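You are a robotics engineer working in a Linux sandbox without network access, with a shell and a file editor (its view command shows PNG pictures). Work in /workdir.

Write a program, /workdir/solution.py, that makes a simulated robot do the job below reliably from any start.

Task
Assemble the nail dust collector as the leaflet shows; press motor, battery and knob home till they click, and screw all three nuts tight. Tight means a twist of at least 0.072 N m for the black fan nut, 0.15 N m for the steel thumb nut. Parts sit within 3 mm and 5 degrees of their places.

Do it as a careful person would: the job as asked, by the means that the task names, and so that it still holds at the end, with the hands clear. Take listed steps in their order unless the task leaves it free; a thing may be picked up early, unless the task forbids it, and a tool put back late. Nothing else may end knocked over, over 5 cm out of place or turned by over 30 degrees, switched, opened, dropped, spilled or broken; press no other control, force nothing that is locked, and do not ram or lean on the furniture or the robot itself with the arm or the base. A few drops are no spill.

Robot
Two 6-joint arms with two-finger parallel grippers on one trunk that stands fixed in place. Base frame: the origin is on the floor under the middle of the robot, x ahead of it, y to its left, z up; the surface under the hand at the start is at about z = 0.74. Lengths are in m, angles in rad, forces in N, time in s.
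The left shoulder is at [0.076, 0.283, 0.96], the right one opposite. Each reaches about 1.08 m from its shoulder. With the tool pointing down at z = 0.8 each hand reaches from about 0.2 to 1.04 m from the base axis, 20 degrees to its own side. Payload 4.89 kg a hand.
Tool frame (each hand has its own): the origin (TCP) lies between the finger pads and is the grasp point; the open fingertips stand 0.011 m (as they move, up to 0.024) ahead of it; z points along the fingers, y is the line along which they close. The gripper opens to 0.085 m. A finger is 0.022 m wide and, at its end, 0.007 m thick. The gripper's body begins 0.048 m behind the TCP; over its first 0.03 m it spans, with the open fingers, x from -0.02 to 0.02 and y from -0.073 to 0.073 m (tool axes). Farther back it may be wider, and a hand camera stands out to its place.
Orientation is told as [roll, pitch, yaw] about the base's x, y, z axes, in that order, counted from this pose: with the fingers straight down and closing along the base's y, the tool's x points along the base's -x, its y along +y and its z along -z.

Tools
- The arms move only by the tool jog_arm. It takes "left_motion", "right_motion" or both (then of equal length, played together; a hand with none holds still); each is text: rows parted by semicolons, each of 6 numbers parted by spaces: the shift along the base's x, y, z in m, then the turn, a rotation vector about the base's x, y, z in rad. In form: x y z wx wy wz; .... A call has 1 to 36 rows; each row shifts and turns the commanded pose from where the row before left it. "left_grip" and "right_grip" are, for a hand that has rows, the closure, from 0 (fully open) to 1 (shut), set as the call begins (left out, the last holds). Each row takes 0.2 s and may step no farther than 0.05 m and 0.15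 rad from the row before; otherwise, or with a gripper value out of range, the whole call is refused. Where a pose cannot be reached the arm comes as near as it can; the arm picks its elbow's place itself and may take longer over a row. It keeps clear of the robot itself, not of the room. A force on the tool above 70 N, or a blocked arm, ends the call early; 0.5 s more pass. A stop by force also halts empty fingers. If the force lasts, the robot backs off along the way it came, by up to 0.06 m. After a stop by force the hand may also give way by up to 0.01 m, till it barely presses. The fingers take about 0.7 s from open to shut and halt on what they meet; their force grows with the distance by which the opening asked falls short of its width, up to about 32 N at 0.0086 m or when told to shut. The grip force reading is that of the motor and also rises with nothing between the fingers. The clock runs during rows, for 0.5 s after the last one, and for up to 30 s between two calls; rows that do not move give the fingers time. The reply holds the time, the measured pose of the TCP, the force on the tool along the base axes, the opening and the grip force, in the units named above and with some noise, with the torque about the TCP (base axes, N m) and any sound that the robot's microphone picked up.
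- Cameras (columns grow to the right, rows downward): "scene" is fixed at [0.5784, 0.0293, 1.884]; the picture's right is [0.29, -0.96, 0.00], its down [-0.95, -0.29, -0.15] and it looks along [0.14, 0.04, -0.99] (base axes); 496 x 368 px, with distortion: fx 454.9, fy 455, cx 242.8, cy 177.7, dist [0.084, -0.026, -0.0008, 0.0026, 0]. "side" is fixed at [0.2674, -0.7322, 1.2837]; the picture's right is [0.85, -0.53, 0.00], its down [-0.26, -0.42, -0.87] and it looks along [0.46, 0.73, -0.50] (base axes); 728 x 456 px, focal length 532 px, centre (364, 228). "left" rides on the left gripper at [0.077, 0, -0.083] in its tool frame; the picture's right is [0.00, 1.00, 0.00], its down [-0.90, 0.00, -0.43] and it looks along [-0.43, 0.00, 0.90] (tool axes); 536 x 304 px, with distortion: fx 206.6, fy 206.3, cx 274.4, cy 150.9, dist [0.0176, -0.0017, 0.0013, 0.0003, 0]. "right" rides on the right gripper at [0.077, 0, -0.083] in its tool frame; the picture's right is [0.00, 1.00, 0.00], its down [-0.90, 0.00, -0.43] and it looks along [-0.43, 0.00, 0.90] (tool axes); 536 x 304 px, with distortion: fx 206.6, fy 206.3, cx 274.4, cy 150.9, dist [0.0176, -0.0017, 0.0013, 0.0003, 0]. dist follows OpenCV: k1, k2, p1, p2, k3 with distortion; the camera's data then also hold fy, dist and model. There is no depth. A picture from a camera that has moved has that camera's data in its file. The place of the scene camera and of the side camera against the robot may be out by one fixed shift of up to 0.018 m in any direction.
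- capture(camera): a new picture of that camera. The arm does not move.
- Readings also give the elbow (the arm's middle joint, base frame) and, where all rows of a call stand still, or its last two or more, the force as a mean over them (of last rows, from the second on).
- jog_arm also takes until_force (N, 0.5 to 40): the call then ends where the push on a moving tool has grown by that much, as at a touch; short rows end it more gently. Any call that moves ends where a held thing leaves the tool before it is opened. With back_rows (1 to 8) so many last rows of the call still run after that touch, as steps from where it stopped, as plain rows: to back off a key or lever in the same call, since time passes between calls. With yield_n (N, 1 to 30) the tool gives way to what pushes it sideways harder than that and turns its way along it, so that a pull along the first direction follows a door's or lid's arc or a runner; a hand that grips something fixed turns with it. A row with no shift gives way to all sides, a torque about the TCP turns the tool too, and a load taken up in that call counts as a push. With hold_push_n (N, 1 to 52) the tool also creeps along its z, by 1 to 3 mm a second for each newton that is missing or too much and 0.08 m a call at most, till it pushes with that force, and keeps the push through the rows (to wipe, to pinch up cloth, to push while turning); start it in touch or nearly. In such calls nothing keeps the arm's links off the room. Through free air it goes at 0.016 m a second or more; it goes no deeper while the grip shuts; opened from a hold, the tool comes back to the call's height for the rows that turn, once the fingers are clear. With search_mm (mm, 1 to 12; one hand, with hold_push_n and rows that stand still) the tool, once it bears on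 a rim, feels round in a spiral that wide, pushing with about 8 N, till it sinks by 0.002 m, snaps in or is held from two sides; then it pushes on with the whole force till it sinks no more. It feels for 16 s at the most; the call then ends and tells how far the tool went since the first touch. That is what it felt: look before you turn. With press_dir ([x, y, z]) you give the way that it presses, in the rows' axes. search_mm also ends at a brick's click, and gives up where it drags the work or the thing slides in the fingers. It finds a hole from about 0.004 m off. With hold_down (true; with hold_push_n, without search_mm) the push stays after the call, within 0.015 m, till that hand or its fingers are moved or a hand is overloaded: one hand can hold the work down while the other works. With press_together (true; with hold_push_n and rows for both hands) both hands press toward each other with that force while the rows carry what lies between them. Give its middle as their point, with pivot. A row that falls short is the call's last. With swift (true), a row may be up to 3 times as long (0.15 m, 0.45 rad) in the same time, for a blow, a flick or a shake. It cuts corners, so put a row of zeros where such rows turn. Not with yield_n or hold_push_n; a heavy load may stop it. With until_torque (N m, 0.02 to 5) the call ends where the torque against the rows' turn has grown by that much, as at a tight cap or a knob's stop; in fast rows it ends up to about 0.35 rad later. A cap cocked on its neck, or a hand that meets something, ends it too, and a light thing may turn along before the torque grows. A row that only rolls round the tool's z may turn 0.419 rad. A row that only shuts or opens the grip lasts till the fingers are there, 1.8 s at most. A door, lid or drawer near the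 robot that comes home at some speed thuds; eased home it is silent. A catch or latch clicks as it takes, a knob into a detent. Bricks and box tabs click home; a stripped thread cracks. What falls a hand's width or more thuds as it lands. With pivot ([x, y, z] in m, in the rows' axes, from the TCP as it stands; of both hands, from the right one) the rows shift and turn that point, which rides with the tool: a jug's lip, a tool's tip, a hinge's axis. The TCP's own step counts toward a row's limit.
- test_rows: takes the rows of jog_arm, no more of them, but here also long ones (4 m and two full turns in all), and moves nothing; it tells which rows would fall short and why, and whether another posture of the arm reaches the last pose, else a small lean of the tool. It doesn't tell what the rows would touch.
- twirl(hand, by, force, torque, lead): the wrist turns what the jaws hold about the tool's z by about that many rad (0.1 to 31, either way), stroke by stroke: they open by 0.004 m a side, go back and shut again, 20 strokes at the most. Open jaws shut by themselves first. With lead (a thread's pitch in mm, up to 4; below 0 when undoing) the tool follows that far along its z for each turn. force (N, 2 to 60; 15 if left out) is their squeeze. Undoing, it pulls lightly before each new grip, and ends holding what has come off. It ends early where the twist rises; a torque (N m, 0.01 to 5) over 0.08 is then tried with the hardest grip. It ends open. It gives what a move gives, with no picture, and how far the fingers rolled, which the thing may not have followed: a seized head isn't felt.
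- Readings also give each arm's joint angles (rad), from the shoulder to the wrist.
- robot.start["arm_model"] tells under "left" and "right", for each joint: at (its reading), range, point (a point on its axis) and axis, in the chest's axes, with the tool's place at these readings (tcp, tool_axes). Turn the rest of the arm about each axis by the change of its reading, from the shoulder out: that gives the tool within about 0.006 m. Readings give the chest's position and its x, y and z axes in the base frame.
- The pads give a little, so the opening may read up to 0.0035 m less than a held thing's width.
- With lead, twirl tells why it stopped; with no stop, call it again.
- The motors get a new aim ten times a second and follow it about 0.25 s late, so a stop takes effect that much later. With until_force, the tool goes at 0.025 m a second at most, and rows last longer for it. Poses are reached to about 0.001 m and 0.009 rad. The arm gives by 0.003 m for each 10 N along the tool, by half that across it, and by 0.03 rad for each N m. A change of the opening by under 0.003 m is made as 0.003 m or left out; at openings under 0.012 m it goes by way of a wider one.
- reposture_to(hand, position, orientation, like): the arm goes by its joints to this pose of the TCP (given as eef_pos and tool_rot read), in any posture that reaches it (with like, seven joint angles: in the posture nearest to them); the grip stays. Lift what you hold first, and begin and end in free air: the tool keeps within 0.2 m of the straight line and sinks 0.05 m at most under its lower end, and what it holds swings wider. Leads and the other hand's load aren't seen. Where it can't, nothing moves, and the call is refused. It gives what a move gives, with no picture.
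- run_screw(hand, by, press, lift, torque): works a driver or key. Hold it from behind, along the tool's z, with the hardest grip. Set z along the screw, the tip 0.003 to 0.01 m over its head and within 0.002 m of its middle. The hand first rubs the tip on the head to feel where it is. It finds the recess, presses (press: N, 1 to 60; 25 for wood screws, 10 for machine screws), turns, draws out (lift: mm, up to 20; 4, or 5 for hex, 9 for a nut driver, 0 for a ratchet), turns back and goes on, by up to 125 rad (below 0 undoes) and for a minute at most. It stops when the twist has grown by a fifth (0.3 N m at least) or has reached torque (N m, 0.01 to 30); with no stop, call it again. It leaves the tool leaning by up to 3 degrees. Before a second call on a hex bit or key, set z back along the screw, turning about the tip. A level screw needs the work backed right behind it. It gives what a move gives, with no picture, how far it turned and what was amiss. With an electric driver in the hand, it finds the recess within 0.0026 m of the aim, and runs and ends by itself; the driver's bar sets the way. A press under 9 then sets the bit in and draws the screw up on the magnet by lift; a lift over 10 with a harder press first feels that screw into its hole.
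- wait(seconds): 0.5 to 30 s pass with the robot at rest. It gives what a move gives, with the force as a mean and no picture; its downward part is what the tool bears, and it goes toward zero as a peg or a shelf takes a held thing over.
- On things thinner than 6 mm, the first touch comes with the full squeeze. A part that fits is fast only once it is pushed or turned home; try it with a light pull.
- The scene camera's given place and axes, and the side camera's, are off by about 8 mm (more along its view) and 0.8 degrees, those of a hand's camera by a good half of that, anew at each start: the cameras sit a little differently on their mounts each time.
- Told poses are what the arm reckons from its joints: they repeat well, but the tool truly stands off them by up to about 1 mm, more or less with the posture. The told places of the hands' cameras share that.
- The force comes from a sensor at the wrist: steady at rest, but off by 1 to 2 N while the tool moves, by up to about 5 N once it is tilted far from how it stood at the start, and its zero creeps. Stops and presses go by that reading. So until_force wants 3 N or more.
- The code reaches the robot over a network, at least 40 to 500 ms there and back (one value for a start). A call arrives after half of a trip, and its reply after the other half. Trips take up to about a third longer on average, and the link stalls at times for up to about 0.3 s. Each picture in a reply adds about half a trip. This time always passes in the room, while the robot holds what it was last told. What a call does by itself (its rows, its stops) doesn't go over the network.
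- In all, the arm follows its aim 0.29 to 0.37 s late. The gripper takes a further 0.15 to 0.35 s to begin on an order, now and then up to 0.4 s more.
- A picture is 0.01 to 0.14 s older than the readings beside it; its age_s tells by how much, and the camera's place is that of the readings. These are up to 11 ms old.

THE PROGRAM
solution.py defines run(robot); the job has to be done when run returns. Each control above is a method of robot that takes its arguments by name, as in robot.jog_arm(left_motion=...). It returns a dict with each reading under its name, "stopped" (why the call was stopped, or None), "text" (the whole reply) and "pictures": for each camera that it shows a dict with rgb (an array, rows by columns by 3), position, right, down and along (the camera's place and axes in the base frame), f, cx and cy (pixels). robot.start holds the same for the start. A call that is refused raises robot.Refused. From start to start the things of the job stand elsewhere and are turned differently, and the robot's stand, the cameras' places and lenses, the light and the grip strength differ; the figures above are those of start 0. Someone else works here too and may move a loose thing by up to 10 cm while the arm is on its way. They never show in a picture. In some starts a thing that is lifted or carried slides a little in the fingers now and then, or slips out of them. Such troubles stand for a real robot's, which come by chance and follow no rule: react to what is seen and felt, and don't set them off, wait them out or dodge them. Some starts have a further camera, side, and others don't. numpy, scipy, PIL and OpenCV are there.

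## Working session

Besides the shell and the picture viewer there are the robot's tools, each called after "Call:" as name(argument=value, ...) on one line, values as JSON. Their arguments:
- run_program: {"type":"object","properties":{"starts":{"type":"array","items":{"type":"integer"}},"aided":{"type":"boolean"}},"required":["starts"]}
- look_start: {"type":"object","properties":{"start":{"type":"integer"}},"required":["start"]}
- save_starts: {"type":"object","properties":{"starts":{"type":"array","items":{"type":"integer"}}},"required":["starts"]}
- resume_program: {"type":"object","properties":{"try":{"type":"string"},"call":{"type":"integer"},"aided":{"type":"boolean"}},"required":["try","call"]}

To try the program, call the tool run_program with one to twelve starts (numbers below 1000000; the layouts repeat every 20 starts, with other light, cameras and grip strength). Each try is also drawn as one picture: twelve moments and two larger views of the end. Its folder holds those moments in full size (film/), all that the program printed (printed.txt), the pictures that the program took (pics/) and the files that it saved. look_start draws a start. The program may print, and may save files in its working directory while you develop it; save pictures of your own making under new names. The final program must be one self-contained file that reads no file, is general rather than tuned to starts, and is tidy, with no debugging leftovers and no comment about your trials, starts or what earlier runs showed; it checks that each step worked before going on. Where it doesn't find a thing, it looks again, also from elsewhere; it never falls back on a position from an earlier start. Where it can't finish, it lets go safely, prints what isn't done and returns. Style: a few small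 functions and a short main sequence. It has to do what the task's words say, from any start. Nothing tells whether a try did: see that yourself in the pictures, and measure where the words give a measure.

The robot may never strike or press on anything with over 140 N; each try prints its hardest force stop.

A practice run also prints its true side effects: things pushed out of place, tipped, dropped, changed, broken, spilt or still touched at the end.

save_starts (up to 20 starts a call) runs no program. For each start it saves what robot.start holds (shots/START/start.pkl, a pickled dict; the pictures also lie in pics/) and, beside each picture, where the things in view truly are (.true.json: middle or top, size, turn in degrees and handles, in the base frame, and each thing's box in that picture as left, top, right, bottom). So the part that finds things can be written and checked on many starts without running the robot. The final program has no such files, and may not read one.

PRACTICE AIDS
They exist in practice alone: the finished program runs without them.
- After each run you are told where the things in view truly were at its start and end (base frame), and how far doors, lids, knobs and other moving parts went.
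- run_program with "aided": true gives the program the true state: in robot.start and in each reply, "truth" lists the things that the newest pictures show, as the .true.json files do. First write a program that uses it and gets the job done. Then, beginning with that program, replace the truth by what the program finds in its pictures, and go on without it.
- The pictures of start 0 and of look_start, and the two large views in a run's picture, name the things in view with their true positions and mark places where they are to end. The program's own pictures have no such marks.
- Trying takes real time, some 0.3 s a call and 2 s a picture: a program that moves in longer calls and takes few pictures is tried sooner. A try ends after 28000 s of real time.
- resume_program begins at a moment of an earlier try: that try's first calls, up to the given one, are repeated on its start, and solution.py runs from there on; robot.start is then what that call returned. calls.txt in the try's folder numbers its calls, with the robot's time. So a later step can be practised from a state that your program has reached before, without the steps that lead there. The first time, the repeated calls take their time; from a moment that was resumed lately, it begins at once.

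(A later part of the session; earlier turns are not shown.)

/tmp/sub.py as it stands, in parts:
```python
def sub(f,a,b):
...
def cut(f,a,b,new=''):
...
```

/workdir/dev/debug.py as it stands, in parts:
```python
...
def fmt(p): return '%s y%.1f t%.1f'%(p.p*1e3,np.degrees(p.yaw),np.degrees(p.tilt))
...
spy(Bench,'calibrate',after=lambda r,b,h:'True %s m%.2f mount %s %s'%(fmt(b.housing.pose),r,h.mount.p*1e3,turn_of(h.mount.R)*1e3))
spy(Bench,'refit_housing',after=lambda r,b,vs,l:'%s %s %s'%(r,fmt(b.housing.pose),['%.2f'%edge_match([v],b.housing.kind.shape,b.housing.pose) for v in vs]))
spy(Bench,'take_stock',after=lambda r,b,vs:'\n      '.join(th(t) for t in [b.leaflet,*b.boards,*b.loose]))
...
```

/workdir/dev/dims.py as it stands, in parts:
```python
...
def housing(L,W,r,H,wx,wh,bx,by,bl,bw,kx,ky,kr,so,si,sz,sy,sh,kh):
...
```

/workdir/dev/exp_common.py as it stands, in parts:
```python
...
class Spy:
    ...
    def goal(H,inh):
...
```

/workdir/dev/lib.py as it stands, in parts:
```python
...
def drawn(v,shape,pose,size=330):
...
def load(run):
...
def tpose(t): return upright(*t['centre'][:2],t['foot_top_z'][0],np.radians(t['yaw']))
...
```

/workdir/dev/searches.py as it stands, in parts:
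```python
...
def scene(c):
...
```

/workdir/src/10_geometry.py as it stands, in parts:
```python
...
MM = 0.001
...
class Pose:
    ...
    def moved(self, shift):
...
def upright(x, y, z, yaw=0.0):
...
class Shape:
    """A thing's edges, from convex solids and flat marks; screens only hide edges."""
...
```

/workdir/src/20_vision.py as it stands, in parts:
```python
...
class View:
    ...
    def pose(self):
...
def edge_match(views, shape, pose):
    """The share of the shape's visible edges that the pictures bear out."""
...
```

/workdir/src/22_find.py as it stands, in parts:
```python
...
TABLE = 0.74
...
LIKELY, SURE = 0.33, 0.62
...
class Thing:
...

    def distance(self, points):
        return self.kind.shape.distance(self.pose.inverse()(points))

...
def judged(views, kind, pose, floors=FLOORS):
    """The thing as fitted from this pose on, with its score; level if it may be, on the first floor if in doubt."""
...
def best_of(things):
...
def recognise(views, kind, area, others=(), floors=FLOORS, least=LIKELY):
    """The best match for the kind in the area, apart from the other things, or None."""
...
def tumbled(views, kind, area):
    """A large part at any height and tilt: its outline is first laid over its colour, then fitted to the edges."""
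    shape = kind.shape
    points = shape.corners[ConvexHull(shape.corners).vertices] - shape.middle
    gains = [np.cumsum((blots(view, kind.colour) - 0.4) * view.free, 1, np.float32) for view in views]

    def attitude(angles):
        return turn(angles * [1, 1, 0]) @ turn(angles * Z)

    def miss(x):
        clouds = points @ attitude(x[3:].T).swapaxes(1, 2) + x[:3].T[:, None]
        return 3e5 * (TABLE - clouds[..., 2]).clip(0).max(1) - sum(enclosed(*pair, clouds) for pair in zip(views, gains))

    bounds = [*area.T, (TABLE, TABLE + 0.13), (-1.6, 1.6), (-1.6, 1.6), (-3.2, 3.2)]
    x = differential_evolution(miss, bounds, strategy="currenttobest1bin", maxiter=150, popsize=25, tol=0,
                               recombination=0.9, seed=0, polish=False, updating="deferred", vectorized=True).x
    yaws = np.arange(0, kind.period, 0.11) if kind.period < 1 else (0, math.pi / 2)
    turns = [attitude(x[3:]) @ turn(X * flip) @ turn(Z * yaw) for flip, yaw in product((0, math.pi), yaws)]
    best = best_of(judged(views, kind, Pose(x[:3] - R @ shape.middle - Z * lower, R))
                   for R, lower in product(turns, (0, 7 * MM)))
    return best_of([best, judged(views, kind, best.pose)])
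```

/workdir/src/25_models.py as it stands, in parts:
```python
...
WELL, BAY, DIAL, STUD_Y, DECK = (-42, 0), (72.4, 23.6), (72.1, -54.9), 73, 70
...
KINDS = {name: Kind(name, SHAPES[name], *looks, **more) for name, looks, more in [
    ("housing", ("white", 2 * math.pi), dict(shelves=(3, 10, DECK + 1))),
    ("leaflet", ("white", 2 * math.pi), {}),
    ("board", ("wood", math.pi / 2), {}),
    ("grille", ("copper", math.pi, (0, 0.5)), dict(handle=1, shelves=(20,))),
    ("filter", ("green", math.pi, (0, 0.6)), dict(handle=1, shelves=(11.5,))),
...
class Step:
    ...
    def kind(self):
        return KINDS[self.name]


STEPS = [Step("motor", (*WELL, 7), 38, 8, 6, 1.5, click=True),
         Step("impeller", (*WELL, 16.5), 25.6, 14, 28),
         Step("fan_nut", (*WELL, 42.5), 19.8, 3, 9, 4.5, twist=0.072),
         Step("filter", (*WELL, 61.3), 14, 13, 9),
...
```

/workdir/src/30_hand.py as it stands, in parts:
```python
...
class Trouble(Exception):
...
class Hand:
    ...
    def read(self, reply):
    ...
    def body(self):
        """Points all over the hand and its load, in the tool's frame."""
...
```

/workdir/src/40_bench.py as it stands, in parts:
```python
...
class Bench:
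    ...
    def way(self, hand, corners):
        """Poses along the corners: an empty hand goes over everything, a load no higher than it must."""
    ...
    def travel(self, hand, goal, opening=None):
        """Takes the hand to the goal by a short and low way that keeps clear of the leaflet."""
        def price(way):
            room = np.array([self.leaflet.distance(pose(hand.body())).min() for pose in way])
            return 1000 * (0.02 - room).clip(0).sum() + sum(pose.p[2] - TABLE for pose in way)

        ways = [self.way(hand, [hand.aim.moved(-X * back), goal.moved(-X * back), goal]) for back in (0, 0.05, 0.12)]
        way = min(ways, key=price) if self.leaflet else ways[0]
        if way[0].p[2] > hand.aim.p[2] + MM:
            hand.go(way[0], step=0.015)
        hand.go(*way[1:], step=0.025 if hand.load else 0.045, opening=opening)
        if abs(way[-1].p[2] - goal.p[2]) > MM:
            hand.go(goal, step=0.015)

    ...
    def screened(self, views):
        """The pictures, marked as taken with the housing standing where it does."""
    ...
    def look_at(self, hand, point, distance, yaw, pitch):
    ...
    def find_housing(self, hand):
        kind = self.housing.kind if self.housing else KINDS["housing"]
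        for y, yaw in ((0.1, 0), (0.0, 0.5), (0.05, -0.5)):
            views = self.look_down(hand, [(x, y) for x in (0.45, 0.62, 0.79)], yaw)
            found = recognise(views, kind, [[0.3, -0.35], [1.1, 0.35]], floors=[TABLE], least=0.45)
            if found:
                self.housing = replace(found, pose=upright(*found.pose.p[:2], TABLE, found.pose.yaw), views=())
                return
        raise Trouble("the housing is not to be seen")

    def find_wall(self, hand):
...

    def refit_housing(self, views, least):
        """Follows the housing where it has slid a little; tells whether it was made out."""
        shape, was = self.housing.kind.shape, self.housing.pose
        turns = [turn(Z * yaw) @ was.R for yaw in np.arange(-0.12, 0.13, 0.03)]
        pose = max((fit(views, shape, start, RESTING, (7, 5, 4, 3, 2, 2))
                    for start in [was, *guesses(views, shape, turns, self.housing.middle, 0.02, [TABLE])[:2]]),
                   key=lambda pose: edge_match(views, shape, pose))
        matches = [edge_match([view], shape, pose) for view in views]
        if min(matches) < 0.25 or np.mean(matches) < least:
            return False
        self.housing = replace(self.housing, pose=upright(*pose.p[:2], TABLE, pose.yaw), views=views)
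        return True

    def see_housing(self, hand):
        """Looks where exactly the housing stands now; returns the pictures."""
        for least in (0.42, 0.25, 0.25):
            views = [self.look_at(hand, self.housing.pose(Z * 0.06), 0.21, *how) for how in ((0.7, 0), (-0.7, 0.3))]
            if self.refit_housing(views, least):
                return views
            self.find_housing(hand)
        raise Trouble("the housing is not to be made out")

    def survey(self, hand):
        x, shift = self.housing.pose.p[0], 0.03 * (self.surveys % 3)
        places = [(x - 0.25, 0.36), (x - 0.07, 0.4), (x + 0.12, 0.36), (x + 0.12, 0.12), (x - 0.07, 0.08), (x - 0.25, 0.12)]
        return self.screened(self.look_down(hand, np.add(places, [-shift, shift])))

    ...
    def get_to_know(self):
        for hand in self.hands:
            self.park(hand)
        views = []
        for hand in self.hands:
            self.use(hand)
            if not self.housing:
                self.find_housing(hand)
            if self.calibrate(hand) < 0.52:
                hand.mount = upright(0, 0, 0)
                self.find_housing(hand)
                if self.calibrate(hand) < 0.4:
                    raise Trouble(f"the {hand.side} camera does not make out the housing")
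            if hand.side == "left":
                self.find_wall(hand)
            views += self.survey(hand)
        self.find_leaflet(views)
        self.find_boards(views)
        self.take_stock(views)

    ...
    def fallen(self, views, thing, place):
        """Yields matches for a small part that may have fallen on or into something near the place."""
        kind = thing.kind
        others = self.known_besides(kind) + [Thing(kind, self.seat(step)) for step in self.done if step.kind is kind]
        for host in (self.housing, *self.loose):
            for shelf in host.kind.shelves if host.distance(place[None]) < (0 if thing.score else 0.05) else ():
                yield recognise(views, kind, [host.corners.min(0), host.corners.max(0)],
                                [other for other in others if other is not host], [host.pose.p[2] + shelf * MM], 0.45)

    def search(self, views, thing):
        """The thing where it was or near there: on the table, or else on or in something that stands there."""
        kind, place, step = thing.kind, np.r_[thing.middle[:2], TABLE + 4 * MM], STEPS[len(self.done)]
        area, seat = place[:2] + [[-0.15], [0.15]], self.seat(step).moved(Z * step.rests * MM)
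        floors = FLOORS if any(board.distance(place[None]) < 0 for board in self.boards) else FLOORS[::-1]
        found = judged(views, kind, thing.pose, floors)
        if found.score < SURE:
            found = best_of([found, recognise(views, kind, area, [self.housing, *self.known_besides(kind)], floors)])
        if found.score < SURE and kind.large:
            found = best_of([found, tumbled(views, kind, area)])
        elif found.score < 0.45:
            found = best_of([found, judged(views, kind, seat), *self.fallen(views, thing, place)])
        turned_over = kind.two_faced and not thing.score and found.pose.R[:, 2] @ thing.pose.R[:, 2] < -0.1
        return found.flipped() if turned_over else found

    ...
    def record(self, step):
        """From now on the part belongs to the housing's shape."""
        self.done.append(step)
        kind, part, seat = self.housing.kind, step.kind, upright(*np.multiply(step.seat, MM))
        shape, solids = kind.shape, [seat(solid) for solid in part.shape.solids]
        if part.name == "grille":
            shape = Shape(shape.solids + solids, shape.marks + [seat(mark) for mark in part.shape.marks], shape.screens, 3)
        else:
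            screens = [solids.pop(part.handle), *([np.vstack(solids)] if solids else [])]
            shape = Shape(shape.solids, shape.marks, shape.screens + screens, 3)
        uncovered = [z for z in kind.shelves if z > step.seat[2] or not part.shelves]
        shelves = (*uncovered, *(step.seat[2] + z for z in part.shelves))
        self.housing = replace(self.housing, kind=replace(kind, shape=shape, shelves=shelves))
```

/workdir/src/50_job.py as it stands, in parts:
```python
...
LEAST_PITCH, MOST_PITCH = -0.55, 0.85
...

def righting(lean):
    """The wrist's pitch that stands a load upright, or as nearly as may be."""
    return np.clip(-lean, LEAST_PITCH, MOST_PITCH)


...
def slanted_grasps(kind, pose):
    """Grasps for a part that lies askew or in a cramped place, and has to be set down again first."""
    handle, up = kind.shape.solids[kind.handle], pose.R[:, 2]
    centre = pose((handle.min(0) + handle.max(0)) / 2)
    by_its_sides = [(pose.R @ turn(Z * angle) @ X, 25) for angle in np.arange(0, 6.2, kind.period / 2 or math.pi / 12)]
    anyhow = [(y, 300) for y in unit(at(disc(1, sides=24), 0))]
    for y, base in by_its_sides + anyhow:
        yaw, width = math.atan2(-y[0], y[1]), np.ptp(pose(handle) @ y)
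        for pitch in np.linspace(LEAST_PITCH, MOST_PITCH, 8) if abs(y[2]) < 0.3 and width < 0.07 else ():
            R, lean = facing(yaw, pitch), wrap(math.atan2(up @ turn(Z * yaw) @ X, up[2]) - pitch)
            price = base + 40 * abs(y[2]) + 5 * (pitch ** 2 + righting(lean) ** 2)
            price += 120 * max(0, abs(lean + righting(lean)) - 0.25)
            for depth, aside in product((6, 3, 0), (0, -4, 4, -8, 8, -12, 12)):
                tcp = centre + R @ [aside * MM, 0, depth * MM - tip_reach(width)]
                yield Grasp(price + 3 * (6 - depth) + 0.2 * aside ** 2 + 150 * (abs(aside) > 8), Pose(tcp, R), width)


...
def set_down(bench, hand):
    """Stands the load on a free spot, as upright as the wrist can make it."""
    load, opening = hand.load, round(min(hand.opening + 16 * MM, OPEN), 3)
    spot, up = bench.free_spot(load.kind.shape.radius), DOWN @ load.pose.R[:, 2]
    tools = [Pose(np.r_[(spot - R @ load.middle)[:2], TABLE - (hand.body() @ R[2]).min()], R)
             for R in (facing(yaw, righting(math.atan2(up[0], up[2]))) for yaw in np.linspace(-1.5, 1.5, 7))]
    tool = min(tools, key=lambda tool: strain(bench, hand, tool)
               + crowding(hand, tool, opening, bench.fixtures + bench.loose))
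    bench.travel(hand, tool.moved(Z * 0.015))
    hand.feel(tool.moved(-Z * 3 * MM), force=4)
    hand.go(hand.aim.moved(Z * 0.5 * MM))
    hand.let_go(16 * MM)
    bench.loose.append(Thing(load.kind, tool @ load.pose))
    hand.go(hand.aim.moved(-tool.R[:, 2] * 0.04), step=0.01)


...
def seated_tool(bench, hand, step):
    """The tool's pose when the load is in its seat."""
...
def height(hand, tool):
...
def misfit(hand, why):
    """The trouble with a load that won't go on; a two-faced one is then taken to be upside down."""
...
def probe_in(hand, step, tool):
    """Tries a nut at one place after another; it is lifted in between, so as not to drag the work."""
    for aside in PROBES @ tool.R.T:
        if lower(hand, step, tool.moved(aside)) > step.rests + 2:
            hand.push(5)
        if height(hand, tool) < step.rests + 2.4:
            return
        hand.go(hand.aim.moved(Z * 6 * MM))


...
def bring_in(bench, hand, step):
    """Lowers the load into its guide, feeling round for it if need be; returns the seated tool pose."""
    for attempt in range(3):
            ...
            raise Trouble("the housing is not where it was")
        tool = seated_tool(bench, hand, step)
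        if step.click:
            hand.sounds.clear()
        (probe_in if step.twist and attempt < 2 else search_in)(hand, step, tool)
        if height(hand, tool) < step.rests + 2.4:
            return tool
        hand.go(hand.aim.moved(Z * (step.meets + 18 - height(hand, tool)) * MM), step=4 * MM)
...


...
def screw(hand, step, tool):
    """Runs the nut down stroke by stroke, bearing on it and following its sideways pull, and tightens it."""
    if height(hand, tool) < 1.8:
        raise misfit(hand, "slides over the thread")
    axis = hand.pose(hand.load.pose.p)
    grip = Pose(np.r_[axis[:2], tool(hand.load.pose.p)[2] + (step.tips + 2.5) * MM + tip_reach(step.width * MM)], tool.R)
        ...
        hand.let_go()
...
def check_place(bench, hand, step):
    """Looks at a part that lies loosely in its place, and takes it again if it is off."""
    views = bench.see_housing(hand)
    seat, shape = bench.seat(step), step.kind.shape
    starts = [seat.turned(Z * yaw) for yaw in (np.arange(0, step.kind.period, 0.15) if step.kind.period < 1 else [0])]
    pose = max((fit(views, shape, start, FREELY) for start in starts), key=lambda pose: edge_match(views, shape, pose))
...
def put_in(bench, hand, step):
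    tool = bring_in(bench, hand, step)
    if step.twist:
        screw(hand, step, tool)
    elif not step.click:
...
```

```bash
cd /workdir; for a in "89 4" "85 4" "93 4" "77 5"; do set -- $a; echo "== $a"; W=150 ./stp 026_start$1 $2 | grep -v "free_spot\|inspect\|feel{6\|^ \|refit_housing -> True" | head -32; done
```

```text
== 89 4
581@1182 install =========== filter
591@1197 search -> filter [827.1 422.7 757.8] y-96.8 t173.4 s0.59 v167
591@1197 TROUBLE the filter lies where the fingers can't get at it
603@1250 search -> filter [827.2 422.7 757.9] y-93.1 t173.6 s0.73 v172
603@1250 TROUBLE the filter lies where the fingers can't get at it
615@1283 search -> filter [827. 422.6 758.1] y-99.9 t173.7 s0.68 v177
615@1283 TROUBLE the filter lies where the fingers can't get at it
641@1321 take_stock -> leaflet [880.2 -9.1 740. ] y-90.2 t0.0 s0.37
651@1360 search -> filter [705.4 -23.2 800. ] y-87.4 t2.3 s0.00 v194
657@1371 search -> filter [704.6 -25. 748. ] y-87.7 t0.0 s0.00 v197
663@1384 search -> filter [707.7 -28.7 813.2] y-87.8 t2.9 s0.00 v200
669@1399 search -> filter [706.4 -25.2 808.1] y-87.0 t7.2 s0.00 v203
694@1430 take_stock -> leaflet [880.2 -9.1 740. ] y-90.2 t0.0 s0.37
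705@1479 search -> filter [827.3 421.4 747.2] y94.7 t7.1 s0.57 v220
705@1479 best_grasp -> price 31 sq 0 wall 17 str 660 [827.3 426.8 781.1] head -1.49 tilt 0.05 w40 o56 room {} v220
713@1521 take -> w 40.0 held [ 7.1 -0. -35.7] y-179.8 t9.9 v221
713@1521 set_down left
717@1535 l feel{4} [493.9 -7.7 776.8] yaw 0.00 F [ 0.1 -0.3 0. ] T [ 6. -5. 3.] w 40.0 ff 34 r12 touch
736@1568 search -> filter [494.4 -7.7 740. ] y179.9 t0.0 s0.78 v226
736@1568 best_grasp -> price 2 sq 1 wall 557 str 487 [494.4 -7.7 776.9] head 1.57 tilt 0.00 w14 o30 room {} v226
743@1580 take -> w 14.1 held [ -0.2 0. -36.8] y90.0 t0.0 v227
747@1588 DROP filter 15/16 over [-42.1 0.2 113.7]
747@1588 TROUBLE the filter was dropped filter [704.1 15.3 853.7] y93.2 t0.2 s0.00
761@1614 search -> filter [704.9 14.7 800.4] y-87.0 t0.7 s0.51 v232
761@1614 best_grasp -> price 0 sq 1 wall 371 str 664 [705.3 14.6 837.3] head 0.05 tilt 0.01 w14 o30 room {} v232
767@1623 take -> w 14.1 held [ 0.8 -0. -36.5] y-90.0 t0.0 v233
771@1628 check_load v234 was 0.56 slid 0.61 dz -0.1 free 0.62 d [-0.1 -0.1 -0.1] t0.7
774@1634 l feel{5} [703.8 15.3 837.7] yaw 0.05 F [ 0.7 -0.7 0.8] T [ 7. -6. 6.] w 14.1 ff 34 r12 touch
774@1634 lower -> -0.1 at [ 0.3 -0.1] v234
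774@1634 bring_in -> goal [703.5 15.4 837.8] off [ 0.3 -0.1 -0.1] v234
775@1634 FAILED filter
775@1634 TROUBLE giving up
== 85 4
407@800 install =========== filter
422@823 search -> filter [773.3 447.5 748. ] y48.8 t0.0 s0.67 v152
422@823 best_grasp -> price 1 sq 1 wall 41 str 605 [773.3 447.5 784.9] head -0.72 tilt 0.00 w14 o30 room {} v152
429@834 take -> w 13.9 held [ -0.3 0. -36.7] y90.0 t0.0 v153
433@842 DROP filter 13/22 over [-171.6 35.9 114.4]
433@842 TROUBLE the filter was dropped filter [709.8 227. 854.4] y74.3 t0.2 s0.00
446@862 search -> filter [723.5 251.4 757.6] y162.9 t179.3 s0.62 v158
446@862 TROUBLE the filter lies where the fingers can't get at it
458@904 search -> filter [723.5 251.3 758.7] y-121.7 t179.0 s0.71 v163
458@904 TROUBLE the filter lies where the fingers can't get at it
470@933 search -> filter [722.8 251. 759.7] y38.8 t179.1 s0.68 v168
470@933 TROUBLE the filter lies where the fingers can't get at it
496@968 take_stock -> leaflet [836.7 51.3 740. ] y-90.7 t0.0 s0.36
507@1016 search -> filter [701.3 211.7 831. ] y-74.0 t121.9 s0.13 v185
513@1027 search -> filter [723.9 252.3 748. ] y85.8 t0.0 s0.59 v188
521@1057 search -> filter [723.4 251.5 748. ] y86.0 t0.0 s0.68 v191
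521@1057 best_grasp -> price 0 sq 1 wall 207 str 575 [723.4 251.5 784.9] head -0.07 tilt 0.00 w14 o30 room {} v191
528@1068 take -> w 13.9 held [ -0.2 0. -36.8] y90.0 t0.0 v192
532@1075 check_load v193 was 0.39 slid 0.58 dz 0.3 free 0.58 d [0.4 0.2 0.3] t0.4
535@1081 l feel{5} [672.3 98. 837.9] yaw -0.02 F [-0.1 0. 0.8] T [ 2. -1. 2.] w 13.9 ff 32 r12 touch
535@1081 lower -> -0.2 at [ 0.1 -0. ] v193
535@1081 bring_in -> goal [672.2 98. 838.1] off [ 0.1 -0. -0.2] v193
541@1090 check_place -> [-0. 0.2 0.9] y0.0 t0.4 m0.52 v195
== 93 4
340@669 install =========== filter
350@685 search -> filter [780.1 404.7 748. ] y1.4 t0.0 s0.78 v95
350@685 best_grasp -> price 2 sq 1 wall 29 str 611 [780.1 404.7 784.9] head -1.55 tilt 0.00 w14 o30 room {} v95
357@699 take -> w 14.1 held [ -0.1 0. -37.4] y90.0 t0.0 v96
361@710 DROP filter 24/30 over [-55.6 -46. 114. ]
361@710 TROUBLE the filter was dropped filter [629.6 38.8 854. ] y80.7 t0.2 s0.00
374@731 search -> filter [640.9 92.6 821. ] y38.6 t179.5 s0.69 v101
380@743 search -> filter [641. 92.7 821.1] y27.9 t179.3 s0.65 v104
380@743 TROUBLE the filter lies where the fingers can't get at it
391@780 search -> filter [641. 92.6 821.1] y-22.0 t179.6 s0.76 v109
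391@780 TROUBLE the filter lies where the fingers can't get at it
402@818 search -> filter [640.9 92.5 821.1] y22.8 t179.8 s0.67 v114
402@818 TROUBLE the filter lies where the fingers can't get at it
428@866 take_stock -> leaflet [822. 20.5 740. ] y-90.4 t0.0 s0.45
438@897 search -> filter [640.2 93.2 809.9] y81.4 t0.1 s0.76 v131
444@927 search -> filter [640.3 92.9 810. ] y81.4 t0.3 s0.74 v134
444@927 best_grasp -> price 0 sq 1 wall 427 str 677 [640.4 93.1 846.9] head -0.15 tilt 0.01 w14 o30 room {} v134
450@938 take -> w 14.1 held [ -0.3 0. -36.6] y90.0 t0.0 v135
454@943 check_load v136 was 0.55 slid 0.75 dz 0.2 free 0.75 d [0.3 0.3 0.3] t0.3
457@949 r feel{5} [673.9 21.5 842.5] yaw -0.09 F [ 0.2 -0.7 0.3] T [-4. 7. -4.] w 14.1 ff 22 r10 touch
457@949 lower -> 4.6 at [-0.2 0.2] v136
458@952 r {push 7} [674.2 21.3 837.8] yaw -0.09 F [-1.2 -1.2 6.8] T [-8. 0. 0.] w 14.1 ff 21 
458@952 bring_in -> goal [674.1 21.3 837.9] off [ 0.1 -0. -0.1] v136
464@962 check_place -> [-0.2 0.2 0.6] y0.3 t0.5 m0.68 v138
== 77 5
599@1182 install =========== grille
609@1197 search -> grille [ 913.3 -200.5 748. ] y89.9 t0.0 s0.65 v186
609@1197 best_grasp -> price 2 sq 1 wall 804 str 774 [ 913.3 -200.5 793.9] head 1.57 tilt 0.00 w14 o30 room {} v186
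616@1210 take -> w 14.1 held [ -0.5 0. -46.1] y0.0 t0.0 v187
616@1210 set_down right
619@1220 r feel{4} [627.3 -70.4 785.8] yaw -0.00 F [-0.3 -0.6 -0.3] T [ 8. -12. -3.] w 14.1 ff 30 r12 touch
638@1254 search -> grille [627.2 -69.9 740. ] y-0.3 t0.0 s0.80 v192
638@1254 best_grasp -> price 0 sq 1 wall 504 str 641 [627.2 -69.9 785.9] head -0.00 tilt 0.00 w14 o30 room {} v192
645@1265 take -> w 14.1 held [ -0. 0. -45.5] y0.0 t0.0 v193
649@1274 DROP grille 12/18 over [-10.9 -60.3 113.9]
649@1274 TROUBLE the grille was dropped grille [761.1 30.7 853.9] y-57.4 t0.2 s0.00
664@1298 search -> grille [697.3 19.8 805.6] y-80.3 t142.5 s0.72 v198
670@1309 search -> grille [698. 20. 805.8] y-81.3 t143.0 s0.68 v201
670@1309 TROUBLE the grille lies where the fingers can't get at it
681@1350 search -> grille [697.9 20.1 805.8] y-81.1 t142.7 s0.76 v206
681@1350 TROUBLE the grille lies where the fingers can't get at it
692@1392 search -> grille [697.4 19.8 805.3] y-80.5 t142.4 s0.73 v211
692@1392 TROUBLE the grille lies where the fingers can't get at it
718@1443 take_stock -> leaflet [1033.6 13. 740. ] y-88.2 t0.0 s0.52
730@1495 search -> grille [710.2 22. 790.2] y-81.1 t37.3 s0.64 v228
730@1495 best_grasp -> price 26 sq 0 wall 432 str 581 [689.1 18.6 825.8] head 0.16 tilt 0.35 w47 o63 room {} v228
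738@1509 take -> w 48.0 held [ 7.9 0. -43.1] y-90.1 t17.2 v229
738@1509 set_down left
741@1517 l feel{4} [631.1 -70.3 783.7] yaw 0.00 F [ 0.5 -0.4 -0.9] T [ 0. 23. -8.] w 48.0 ff 30 r12 touch
755@1538 search -> grille [625.8 -70.3 740. ] y-89.9 t0.0 s0.85 v232
755@1538 best_grasp -> price 2 sq 1 wall 504 str 640 [625.8 -70.3 785.9] head -1.57 tilt 0.00 w14 o30 room {} v232
762@1550 take -> w 14.1 held [ 0.1 0. -45.7] y0.0 t0.0 v233
766@1558 check_load v234 was 0.36 slid 0.58 dz 0.2 free 0.62 d [ 0.2 -0.4 0.2] t0.8
769@1567 l feel{5} [815.3 71.9 855.8] yaw -1.40 F [ 0.3 0. -1.1] T [ -7. -12. -1.] w 14.1 ff 31 r26 touch
769@1567 lower -> 0.1 at [-0. 0.3] v234
769@1567 bring_in -> goal [815.3 71.6 855.7] off [-0. 0.3 0.1] v234
775@1578 refit_housing -> False [822.4 30.1 740. ] y-80.4 t0.0 ['0.54', '0.18'] v236
```

```bash
cd /workdir; for r in runs/018_* runs/025_* runs/026_*; do b=$(basename $r); ./stp $b 5 2>/dev/null | grep -A3 "bring_in ->" | grep refit | sed "s/.*refit_housing -> //; s/\[.*\] y.* t0.0//" | tr '\n' ' ' | sed "s/^/$b /"; echo; done | cut -c1-160; W=150 ./stp 026_start77 5 | tail -12
```

```text
018_start63 True  ['0.49', '0.38'] v73 
018_start64 True  ['0.57', '0.45'] v70 
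018_start65 True  ['0.53', '0.44'] v70 
018_start66 True  ['0.50', '0.41'] v64 
018_start67 True  ['0.39', '0.30'] v82 
018_start68 True  ['0.50', '0.37'] v70 
018_start69 True  ['0.51', '0.39'] v81 
018_start70 True  ['0.53', '0.41'] v64 
018_start71 True  ['0.51', '0.40'] v64 
018_start72 True  ['0.49', '0.38'] v64 
018_start73 True  ['0.51', '0.40'] v64 
018_start74 True  ['0.49', '0.44'] v64 
025_start75 True  ['0.53', '0.38'] v96 
025_start76 True  ['0.43', '0.46'] v64 
025_start77 True  ['0.56', '0.28'] v84 
025_start78 True  ['0.47', '0.41'] v64 
025_start79 True  ['0.47', '0.39'] v73 
025_start80 True  ['0.49', '0.37'] v64 
025_start81 False  ['0.38', '0.32'] v80 True  ['0.42', '0.43'] v85 
025_start82 True  ['0.55', '0.42'] v64 
025_start83 True  ['0.59', '0.44'] v74 
025_start84 True  ['0.49', '0.41'] v73 

025_start86 True  ['0.48', '0.38'] v64 
026_start64 True  ['0.57', '0.48'] v120 
026_start77 False  ['0.54', '0.18'] v236 
026_start81 False  ['0.43', '0.33'] v212 True  ['0.43', '0.43'] v217 
026_start85 False  ['0.40', '0.25'] v210 True  ['0.44', '0.29'] v215 



026_start90 True  ['0.48', '0.41'] v166 
026_start91 True  ['0.52', '0.41'] v101 
026_start92 False  ['0.49', '0.35'] v102 True  ['0.48', '0.29'] v107 
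026_start93 True  ['0.49', '0.39'] v163 
026_start94 True  ['0.55', '0.42'] v118 
755@1538 inspect -> left grille [625.8 -70.3 740. ] y-89.9 t0.0 s0.85 v232
755@1538 best_grasp -> price 2 sq 1 wall 504 str 640 [625.8 -70.3 785.9] head -1.57 tilt 0.00 w14 o30 room {} v232
760@1547 l feel{6} [626. -70.2 785.7] yaw -1.57 F [ 0.2 -0.4 -0.2] T [ 3. 0. -1.] w 29.6 ff 0 
762@1550 take -> w 14.1 held [ 0.1 0. -45.7] y0.0 t0.0 v233
766@1558 check_load v234 was 0.36 slid 0.58 dz 0.2 free 0.62 d [ 0.2 -0.4 0.2] t0.8
769@1567 l feel{5} [815.3 71.9 855.8] yaw -1.40 F [ 0.3 0. -1.1] T [ -7. -12. -1.] w 14.1 ff 31 r26 touch
769@1567 lower -> 0.1 at [-0. 0.3] v234
769@1567 bring_in -> goal [815.3 71.6 855.7] off [-0. 0.3 0.1] v234
775@1578 refit_housing -> False [822.4 30.1 740. ] y-80.4 t0.0 ['0.54', '0.18'] v236
793@1612 TROUBLE the housing is not to be seen
805@1633 FAILED grille
805@1633 TROUBLE giving up
```

```bash
cd /workdir; cat /tmp/e.py; cat /tmp/es.py; cat /tmp/sub.py; grep -h "refit_housing -> False" runs/025_*/log.txt runs/026_*/log.txt | wc -l; grep -c "refit_housing -> False" runs/025_*/log.txt runs/026_*/log.txt | tr '\n' ' '
```

```text
import lib
from searches import *
import time
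C=pickle.load(open('/tmp/searches.pkl','rb')); out={}
rng=np.random.default_rng(0)
def good(c):
    t=c['true']; return t and np.linalg.norm(c['old'][0]-t['centre'])<.005+np.ptp(KINDS[c['name']].shape.corners[:,2])/2 and c['old'][2]>.5
sel=[i for i,c in enumerate(C) if c['drop'] or not good(c) or rng.random()<.15]
if len(sys.argv)>2: sel=[i for i in sel if C[i]['name'] in sys.argv[2:]]
for i in sel[int(sys.argv[1])::2]:
    c=C[i]; b,vs=scene(c); kind=KINDS[c['name']]; b.screened(vs); b.done+=[STEPS[0]]*(c['k']-1-len(b.done)); t0=time.process_time()
    r=b.search(vs,Thing(kind,upright(*c['guess'][:2],.748),0 if c['drop'] else .5))
    out[i]=dict(middle=r.middle,pose=(r.pose.p,r.pose.R),score=r.score,cpu=time.process_time()-t0,H=(b.housing.pose.p,b.housing.pose.R))
pickle.dump(out,open('/tmp/e%s.pkl'%sys.argv[1],'wb'))
from lib import *
import collections
C=pickle.load(open('/tmp/searches.pkl','rb')); O={**pickle.load(open('/tmp/e0.pkl','rb')),**pickle.load(open('/tmp/e1.pkl','rb'))}; N=collections.Counter()
for i in sorted(O):
    c,o=C[i],O[i]; t=c['true']; H=Pose(*o['H']).inverse(); tilt=np.degrees(Pose(*o['pose']).tilt)
    near=t and np.linalg.norm(t['centre'][:2]-c['guess'][:2])<.15; err=np.linalg.norm(o['middle']-t['centre']) if t else 1
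    res='none' if o['score']<LIKELY else 'ok' if err<.005 else 'rough' if err<.015 else 'false'
    N[c['name'],'here' if near else 'away',res]+=1
    if res!='ok' and (near or res!='none'): print(i,c['run'][1:3]+c['run'][-2:],c['n'],c['name'],'D'*c['drop'],res,'true',t and '%s t%d'%((H(t['centre'])*1e3).round(),t['tilt']),'got',(H(o['middle'])*1e3).round(),'t%.0f s%.2f'%(tilt,o['score']),'look',(H(c['guess'])*1e3).round())
print(sorted(N.items())); print('cpu',np.percentile([o['cpu'] for o in O.values()],[50,90,100]))
def sub(f,a,b):
    s=open(f).read(); assert s.count(a)==1,(f,a,s.count(a)); open(f,'w').write(s.replace(a,b))
def cut(f,a,b,new=''):
    s=open(f).read(); i=s.index(a); j=s.index(b,i); open(f,'w').write(s[:i]+new+s[j:])
G='/workdir/src/10_geometry.py'; V='/workdir/src/20_vision.py'; F='/workdir/src/22_find.py'; M='/workdir/src/25_models.py'
H='/workdir/src/30_hand.py'; B='/workdir/src/40_bench.py'; J='/workdir/src/50_job.py'; D='/workdir/dev/debug.py'
60
runs/025_start75/log.txt:0 runs/025_start76/log.txt:0 runs/025_start77/log.txt:14 runs/025_start78/log.txt:0 runs/025_start79/log.txt:0 runs/025_start80/log.txt:0 runs/025_start81/log.txt:1 runs/025_start82/log.txt:0 runs/025_start83/log.txt:0 runs/025_start84/log.txt:0 runs/025_start85/log.txt:0 runs/025_start86/log.txt:0 runs/026_start64/log.txt:0 runs/026_start77/log.txt:10 runs/026_start81/log.txt:1 runs/026_start85/log.txt:1 runs/026_start87/log.txt:0 runs/026_start88/log.txt:16 runs/026_start89/log.txt:15 runs/026_start90/log.txt:0 runs/026_start91/log.txt:0 runs/026_start92/log.txt:1 runs/026_start93/log.txt:1 runs/026_start94/log.txt:0 
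```

```bash
cd /workdir; rm -rf /tmp/src_026; cp -r src /tmp/src_026; cat > /tmp/ed.py <<'E'
exec(open('/tmp/sub.py').read())
sub(F,"""    best = best_of(judged(views, kind, Pose(x[:3] - R @ shape.middle - Z * lower, R))
                   for R, lower in product(turns, (0, 7 * MM)))
    return best_of([best, judged(views, kind, best.pose)])
""","""    best = best_of(judged(views, kind, Pose(x[:3] - R @ shape.middle - Z * lower, R))
                   for R, lower in product(turns, (0, 7 * MM)) if R[2, 2] > -0.2 or not kind.handle)
    return best_of([best, judged(views, kind, best.pose)])
""")
sub(G,"""    def distance(self, points):
        \"\"\"How far the points are outside""","""    def behind(self, screens):
        return Shape(self.solids, self.marks, self.screens + screens, 3)

    def distance(self, points):
        \"\"\"How far the points are outside""")
sub(B,"""            screens = [solids.pop(part.handle), *([np.vstack(solids)] if solids else [])]
            shape = Shape(shape.solids, shape.marks, shape.screens + screens, 3)
""","""            shape = shape.behind([solids.pop(part.handle), *([np.vstack(solids)] if solids else [])])
""")
sub(B,"""        kind, part, seat = self.housing.kind, step.kind, upright(*np.multiply(step.seat, MM))
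        shape, solids = kind.shape, [seat(solid) for solid in part.shape.solids]
        if part.name == "grille":
            shape = Shape(shape.solids + solids, shape.marks + [seat(mark) for mark in part.shape.marks], shape.screens, 3)
""","""        kind, part = self.housing.kind, step.kind
        shape, solids = kind.shape, step.seated(part.shape.solids)
        if part.name == "grille":
            shape = Shape(shape.solids + solids, shape.marks + step.seated(part.shape.marks), shape.screens, 3)
""")
sub(M,"""        return KINDS[self.name]

""","""        return KINDS[self.name]

    def seated(self, pieces):
        return [points + np.multiply(self.seat, MM) for points in pieces]

""")
sub(B,"""                self.housing = replace(found, pose=upright(*found.pose.p[:2], TABLE, found.pose.yaw), views=())
                return
        raise Trouble("the housing is not to be seen")
""","""                self.housing = replace(found, pose=upright(*found.pose.p[:2], TABLE, found.pose.yaw), views=())
                return True
        return False
""")
sub(B,"""    def refit_housing(self, views, least):
        \"\"\"Follows the housing where it has slid a little; tells whether it was made out.\"\"\"
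        shape, was = self.housing.kind.shape, self.housing.pose
""","""    def refit_housing(self, views, least, cover=()):
        \"\"\"Follows the housing where it has slid a little; tells whether it was made out.\"\"\"
        shape, was = self.housing.kind.shape.behind([*cover]), self.housing.pose
""")
cut(B,"    def see_housing(self, hand):","    def survey(",'''    def see_housing(self, hand, cover=()):
        """Looks where exactly the housing stands now, under the covering solids; returns the pictures."""
        for least in (0.42, 0.25, 0.25):
            views = [self.look_at(hand, self.housing.pose(Z * 0.06), 0.21, *how) for how in ((0.7, 0), (-0.7, 0.3))]
            if self.refit_housing(views, least, cover):
                break
            self.find_housing(hand)
        return views

''')
sub(B,"""            if not self.housing:
                self.find_housing(hand)
""","""            if not (self.housing or self.find_housing(hand)):
                raise Trouble("the housing is not to be seen")
""")
sub(B,"""        \"\"\"Takes the hand to the goal by a short and low way that keeps clear of the leaflet.\"\"\"
        def price(way):
            room = np.array([self.leaflet.distance(pose(hand.body())).min() for pose in way])
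            return 1000 * (0.02 - room).clip(0).sum() + sum(pose.p[2] - TABLE for pose in way)

        ways = [self.way(hand, [hand.aim.moved(-X * back), goal.moved(-X * back), goal]) for back in (0, 0.05, 0.12)]
""","""        \"\"\"Takes the hand to the goal by a short and low way, clear of the leaflet and, with a nut, of the open bay.\"\"\"
        def price(way):
            room = np.array([self.leaflet.distance(pose(hand.body())).min() for pose in way])
            bay = self.housing.pose(np.r_[BAY, DECK] * MM)
            over_bay = sum(math.dist(pose.p[:2], bay[:2]) < 0.06 for pose in way if small)
            return 1000 * (0.02 - room).clip(0).sum() + over_bay + sum(pose.p[2] - TABLE for pose in way)

        small = hand.load and hand.load.kind.name.endswith("nut")
        ways = [self.way(hand, [hand.aim.moved(-X * first), goal.moved(-X * last), goal])
                for first, last in ((0, 0), (0.05, 0.05), (0, 0.12), (0.12, 0.12))]
""")
sub(B,"""        if found.score < SURE and kind.large:
            found = best_of([found, tumbled(views, kind, area)])
        elif found.score < 0.45:
            found = best_of([found, judged(views, kind, seat), *self.fallen(views, thing, place)])
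""","""        if found.score < SURE and kind.large:
            found = best_of([found, tumbled(views, kind, area)])
        if found.score < 0.45:
            found = best_of([found, judged(views, kind, seat, [seat.p[2]]), *self.fallen(views, thing, place)])
""")
sub(B,"Yields matches for a small part that","Yields matches for a part that")
sub(J,'''def righting(lean):
    """The wrist's pitch that stands a load upright, or as nearly as may be."""
    return np.clip(-lean, LEAST_PITCH, MOST_PITCH)
''','''def righting(kind, lean):
    """The wrist's pitch that stands a load upright, or as nearly as may be; a long one on end leaves room for more."""
    return np.clip(-lean, LEAST_PITCH - 0.35 * (kind.large and lean > 2), MOST_PITCH)
''')
sub(J,"""5 * (pitch ** 2 + righting(lean) ** 2)
            price += 120 * max(0, abs(lean + righting(lean)) - 0.25)""","""5 * (pitch ** 2 + righting(kind, lean) ** 2)
            price += 120 * max(0, abs(lean + righting(kind, lean)) - 0.25)""")
sub(J,"""    tools = [Pose(np.r_[(spot - R @ load.middle)[:2], TABLE - (hand.body() @ R[2]).min()], R)
             for R in (facing(yaw, righting(math.atan2(up[0], up[2]))) for yaw in np.linspace(-1.5, 1.5, 7))]
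""","""    pitch = righting(load.kind, math.atan2(up[0], up[2]))
    tools = [Pose(np.r_[(spot - R @ load.middle)[:2], TABLE - (hand.body() @ R[2]).min()], R)
             for R in (facing(yaw, pitch) for yaw in np.linspace(-1.5, 1.5, 7))]
""")
sub(J,"""        if height(hand, tool) < step.rests + 2.4:
            return tool
""","""        if step.twist and height(hand, tool) < 1.8:
            raise misfit(hand, "slides over the thread")
        if height(hand, tool) < step.rests + 2.4:
            return tool
""")
sub(J,"""    if height(hand, tool) < 1.8:
        raise misfit(hand, "slides over the thread")
    axis =""","""    axis =""")
sub(J,"""    views = bench.see_housing(hand)
    seat, shape = bench.seat(step), step.kind.shape
""","""    shape = step.kind.shape
    views, seat = bench.see_housing(hand, step.seated(shape.solids)), bench.seat(step)
""")
sub(J,"""    tool = bring_in(bench, hand, step)
    if step.twist:
""","""    tool = seated_tool(bench, hand, step)
    on_its_thread = step.twist and math.dist(hand.pose.p, tool.p) < 7 * MM
    if not on_its_thread:
        tool = bring_in(bench, hand, step)
    if step.twist:
""")
sub(D,"lambda r,b,vs,l:'%s %s %s'%(r,fmt(b.housing.pose),['%.2f'%edge_match([v],b.housing.kind.shape,b.housing.pose) for v in vs])","lambda r,b,vs,l,c=():'%s %s %s'%(r,fmt(b.housing.pose),['%.2f'%edge_match([v],b.housing.kind.shape.behind([*c]),b.housing.pose) for v in vs])")
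E
python3 /tmp/ed.py && ./mk dev/debug.py && (OMP_NUM_THREADS=1 OPENBLAS_NUM_THREADS=1 ./py dev/searches.py 025 026 2>&1 | tail -50)
```

```text
726
('battery', False, 'absent') 1
('battery', False, 'ok') 38
('battery', True, 'absent') 1
('battery', True, 'bad') 3
('battery', True, 'ok') 23
('fan_nut', False, 'absent') 5
('fan_nut', False, 'bad') 3
('fan_nut', False, 'ok') 37
('fan_nut', True, 'absent') 11
('fan_nut', True, 'bad') 60
('fan_nut', True, 'ok') 8
('filter', False, 'absent') 4
('filter', False, 'ok') 35
('filter', True, 'absent') 2
('filter', True, 'ok') 24
('grille', False, 'ok') 30
('grille', True, 'ok') 39
('impeller', False, 'ok') 32
('impeller', True, 'absent') 4
('impeller', True, 'bad') 1
('impeller', True, 'ok') 21
('knob', False, 'absent') 1
('knob', False, 'ok') 32
('knob', True, 'bad') 2
('knob', True, 'ok') 15
('motor', False, 'bad') 1
('motor', False, 'ok') 40
('motor', True, 'bad') 3
('motor', True, 'ok') 19
('pad', False, 'ok') 42
('pad', True, 'ok') 11
('thumb_nut', False, 'absent') 11
('thumb_nut', False, 'bad') 7
('thumb_nut', False, 'ok') 73
('thumb_nut', True, 'absent') 28
('thumb_nut', True, 'bad') 20
('thumb_nut', True, 'ok') 39
```

```bash
cd /workdir; sed -i "s/res='none' if o\['score'\]<LIKELY else 'ok' if err<.005 else/res='none' if o['score']<LIKELY else 'ok' if err<.005 and (abs(tilt-t['tilt'])<15 or KINDS[c['name']].two_faced) else/" /tmp/es.py; export OMP_NUM_THREADS=1 OPENBLAS_NUM_THREADS=1; time (./py /tmp/e.py 0 grille filter impeller pad & ./py /tmp/e.py 1 grille filter impeller pad; wait); ./py /tmp/es.py
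```

```text
Still running in the background as job /tmp/bash_jobs.1000/a3263e74a023 (pid 19176).
```

```bash
cat /tmp/bash_jobs.1000/a3263e74a023/stdout /tmp/bash_jobs.1000/a3263e74a023/stderr | cut -c1-220
```

```text
440 2688 122 grille D false true [58.  6. 88.] t1 got [57. 25. 87.] t0 s0.54 look [57.  4. 81.]
445 2688 157 grille D false true [58.  5. 88.] t1 got [58. 29. 87.] t0 s0.55 look [58.  6. 80.]
473 2689 63 impeller D rough true [-239.   71.   21.] t180 got [-239.   71.   34.] t0 s0.45 look [-107.   30.   80.]
474 2689 66 impeller D rough true [-240.   70.   21.] t180 got [-240.   70.   35.] t0 s0.46 look [-240.   71.   15.]
475 2689 72 impeller D rough true [-240.   72.   21.] t180 got [-239.   72.   35.] t1 s0.46 look [-239.   72.   15.]
476 2689 77 impeller D rough true [-239.   70.   21.] t180 got [-239.   71.   35.] t1 s0.46 look [-240.   71.   14.]
481 2689 120 impeller D rough true [-240.   70.   21.] t180 got [-240.   70.   34.] t0 s0.48 look [-240.   70.   15.]
482 2689 126 impeller D rough true [-240.   72.   21.] t180 got [-239.   72.   35.] t0 s0.47 look [-239.   71.   15.]
539 2690 249 pad D rough true [331. 118.  22.] t0 got [330. 118.  16.] t177 s0.50 look [277. 103.  15.]
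540 2690 252 pad D rough true [331. 118.  22.] t0 got [331. 118.  17.] t178 s0.48 look [330. 117.  15.]
541 2690 258 pad D rough true [256. -87.  22.] t0 got [256. -87.  16.] t179 s0.52 look [ 233. -103.   80.]
641 2693 64 impeller D none true [-44.  16.  47.] t35 got [-42.  18.  41.] t34 s0.30 look [-42.  -0.  81.]
[(('filter', 'away', 'none'), 4), (('filter', 'away', 'ok'), 2), (('filter', 'here', 'ok'), 30), (('grille', 'here', 'false'), 2), (('grille', 'here', 'ok'), 40), (('impeller', 'away', 'none'), 4), (('impeller', 'here', 
cpu [ 3.6 28.1 54.4]

real	11m37.889s
user	22m18.996s
sys	0m20.287s
```

```bash
cd /workdir; cat > /tmp/a.py <<'E'
from searches import *
C=pickle.load(open('/tmp/searches.pkl','rb')); ims=[]
for i in (539,540,541):
    c=C[i]; b,vs=scene(c); k=KINDS['pad']; b.screened(vs); t=c['true']
    up=judged(vs,k,tpose(t)); area=c['guess'][:2]+[[-.15],[.15]]
    r=recognise(vs,k,area,[b.housing]); tb=tumbled(vs,k,area)
    print(i,t['foot_top_z'],'true-start',fmt(up.pose),'%.2f'%up.score,'| rec',r and (fmt(r.pose),round(r.score,2)),'| tumbled',fmt(tb.pose),'%.2f'%tb.score)
    if i==540: ims=[drawn(v,k.shape,p,330) for p in (up.pose,tb.pose) for v in vs]
for i,c in enumerate(C):
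    if c['name']=='pad' and c['true']: print(c['run'][-2:],'t%d'%c['true']['tilt'],'%.0f %.2f;'%c['old'][1:],end=' ')
cv2.imwrite('/workdir/v/a.png',np.vstack([np.hstack(ims[:3]),np.hstack(ims[3:])]))
E
OMP_NUM_THREADS=1 ./py /tmp/a.py
```

```text
539 [0.748, 0.777] true-start [ 727.9 -354.2  748. ] y32.6 t0.0 0.48 | rec ('[ 727.8 -354.2  748. ] y-147.4 t0.0', np.float64(0.48)) | tumbled [ 727.9 -354.7  770.7] y58.3 t177.1 0.50
540 [0.748, 0.777] true-start [ 727.9 -354.5  748. ] y32.9 t0.0 0.46 | rec ('[ 727.9 -354.5  748. ] y-147.1 t0.0', np.float64(0.47)) | tumbled [ 727.9 -354.8  771.7] y67.0 t177.6 0.48
541 [0.748, 0.777] true-start [ 529.2 -268.2  748. ] y30.5 t0.0 0.50 | rec ('[ 529.2 -268.2  748. ] y30.5 t0.0', np.float64(0.51)) | tumbled [ 529.1 -268.4  769.9] y-61.0 t178.7 0.52
75 t9 10 0.55; 76 t0 0 0.56; 78 t0 0 0.61; 79 t10 12 0.46; 80 t0 0 0.48; 81 t0 0 0.46; 82 t0 0 0.51; 83 t0 0 0.72; 84 t0 0 0.49; 86 t9 8 0.52; 64 t0 0 0.59; 64 t0 0 0.64; 81 t0 0 0.66; 81 t0 0 0.57; 81 t0 0 0.63; 85 t9 9 0.54; 85 t0 0 0.57; 90 t10 11 0.51; 90 t0 177 0.49; 90 t0 177 0.48; 90 t0 179 0.52; 90 t180 178 0.78; 90 t180 178 0.74; 90 t180 178 0.79; 90 t180 179 0.78; 90 t180 179 0.73; 90 t180 179 0.71; 91 t0 0 0.54; 91 t180 2 0.50; 91 t180 179 0.73; 91 t180 179 0.71; 91 t180 179 0.72; 91 t180 179 0.75; 91 t180 179 0.77; 91 t180 179 0.74; 91 t180 180 0.69; 91 t180 179 0.72; 91 t180 179 0.76; 92 t13 13 0.53; 92 t0 179 0.52; 92 t0 179 0.58; 92 t180 179 0.68; 92 t180 180 0.64; 92 t180 180 0.63; 92 t180 180 0.64; 92 t180 180 0.67; 92 t180 179 0.68; 92 t180 180 0.62; 92 t180 180 0.64; 93 t12 12 0.57; 93 t0 0 0.68; 94 t0 0 0.48; 94 t0 1 0.42; 
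```

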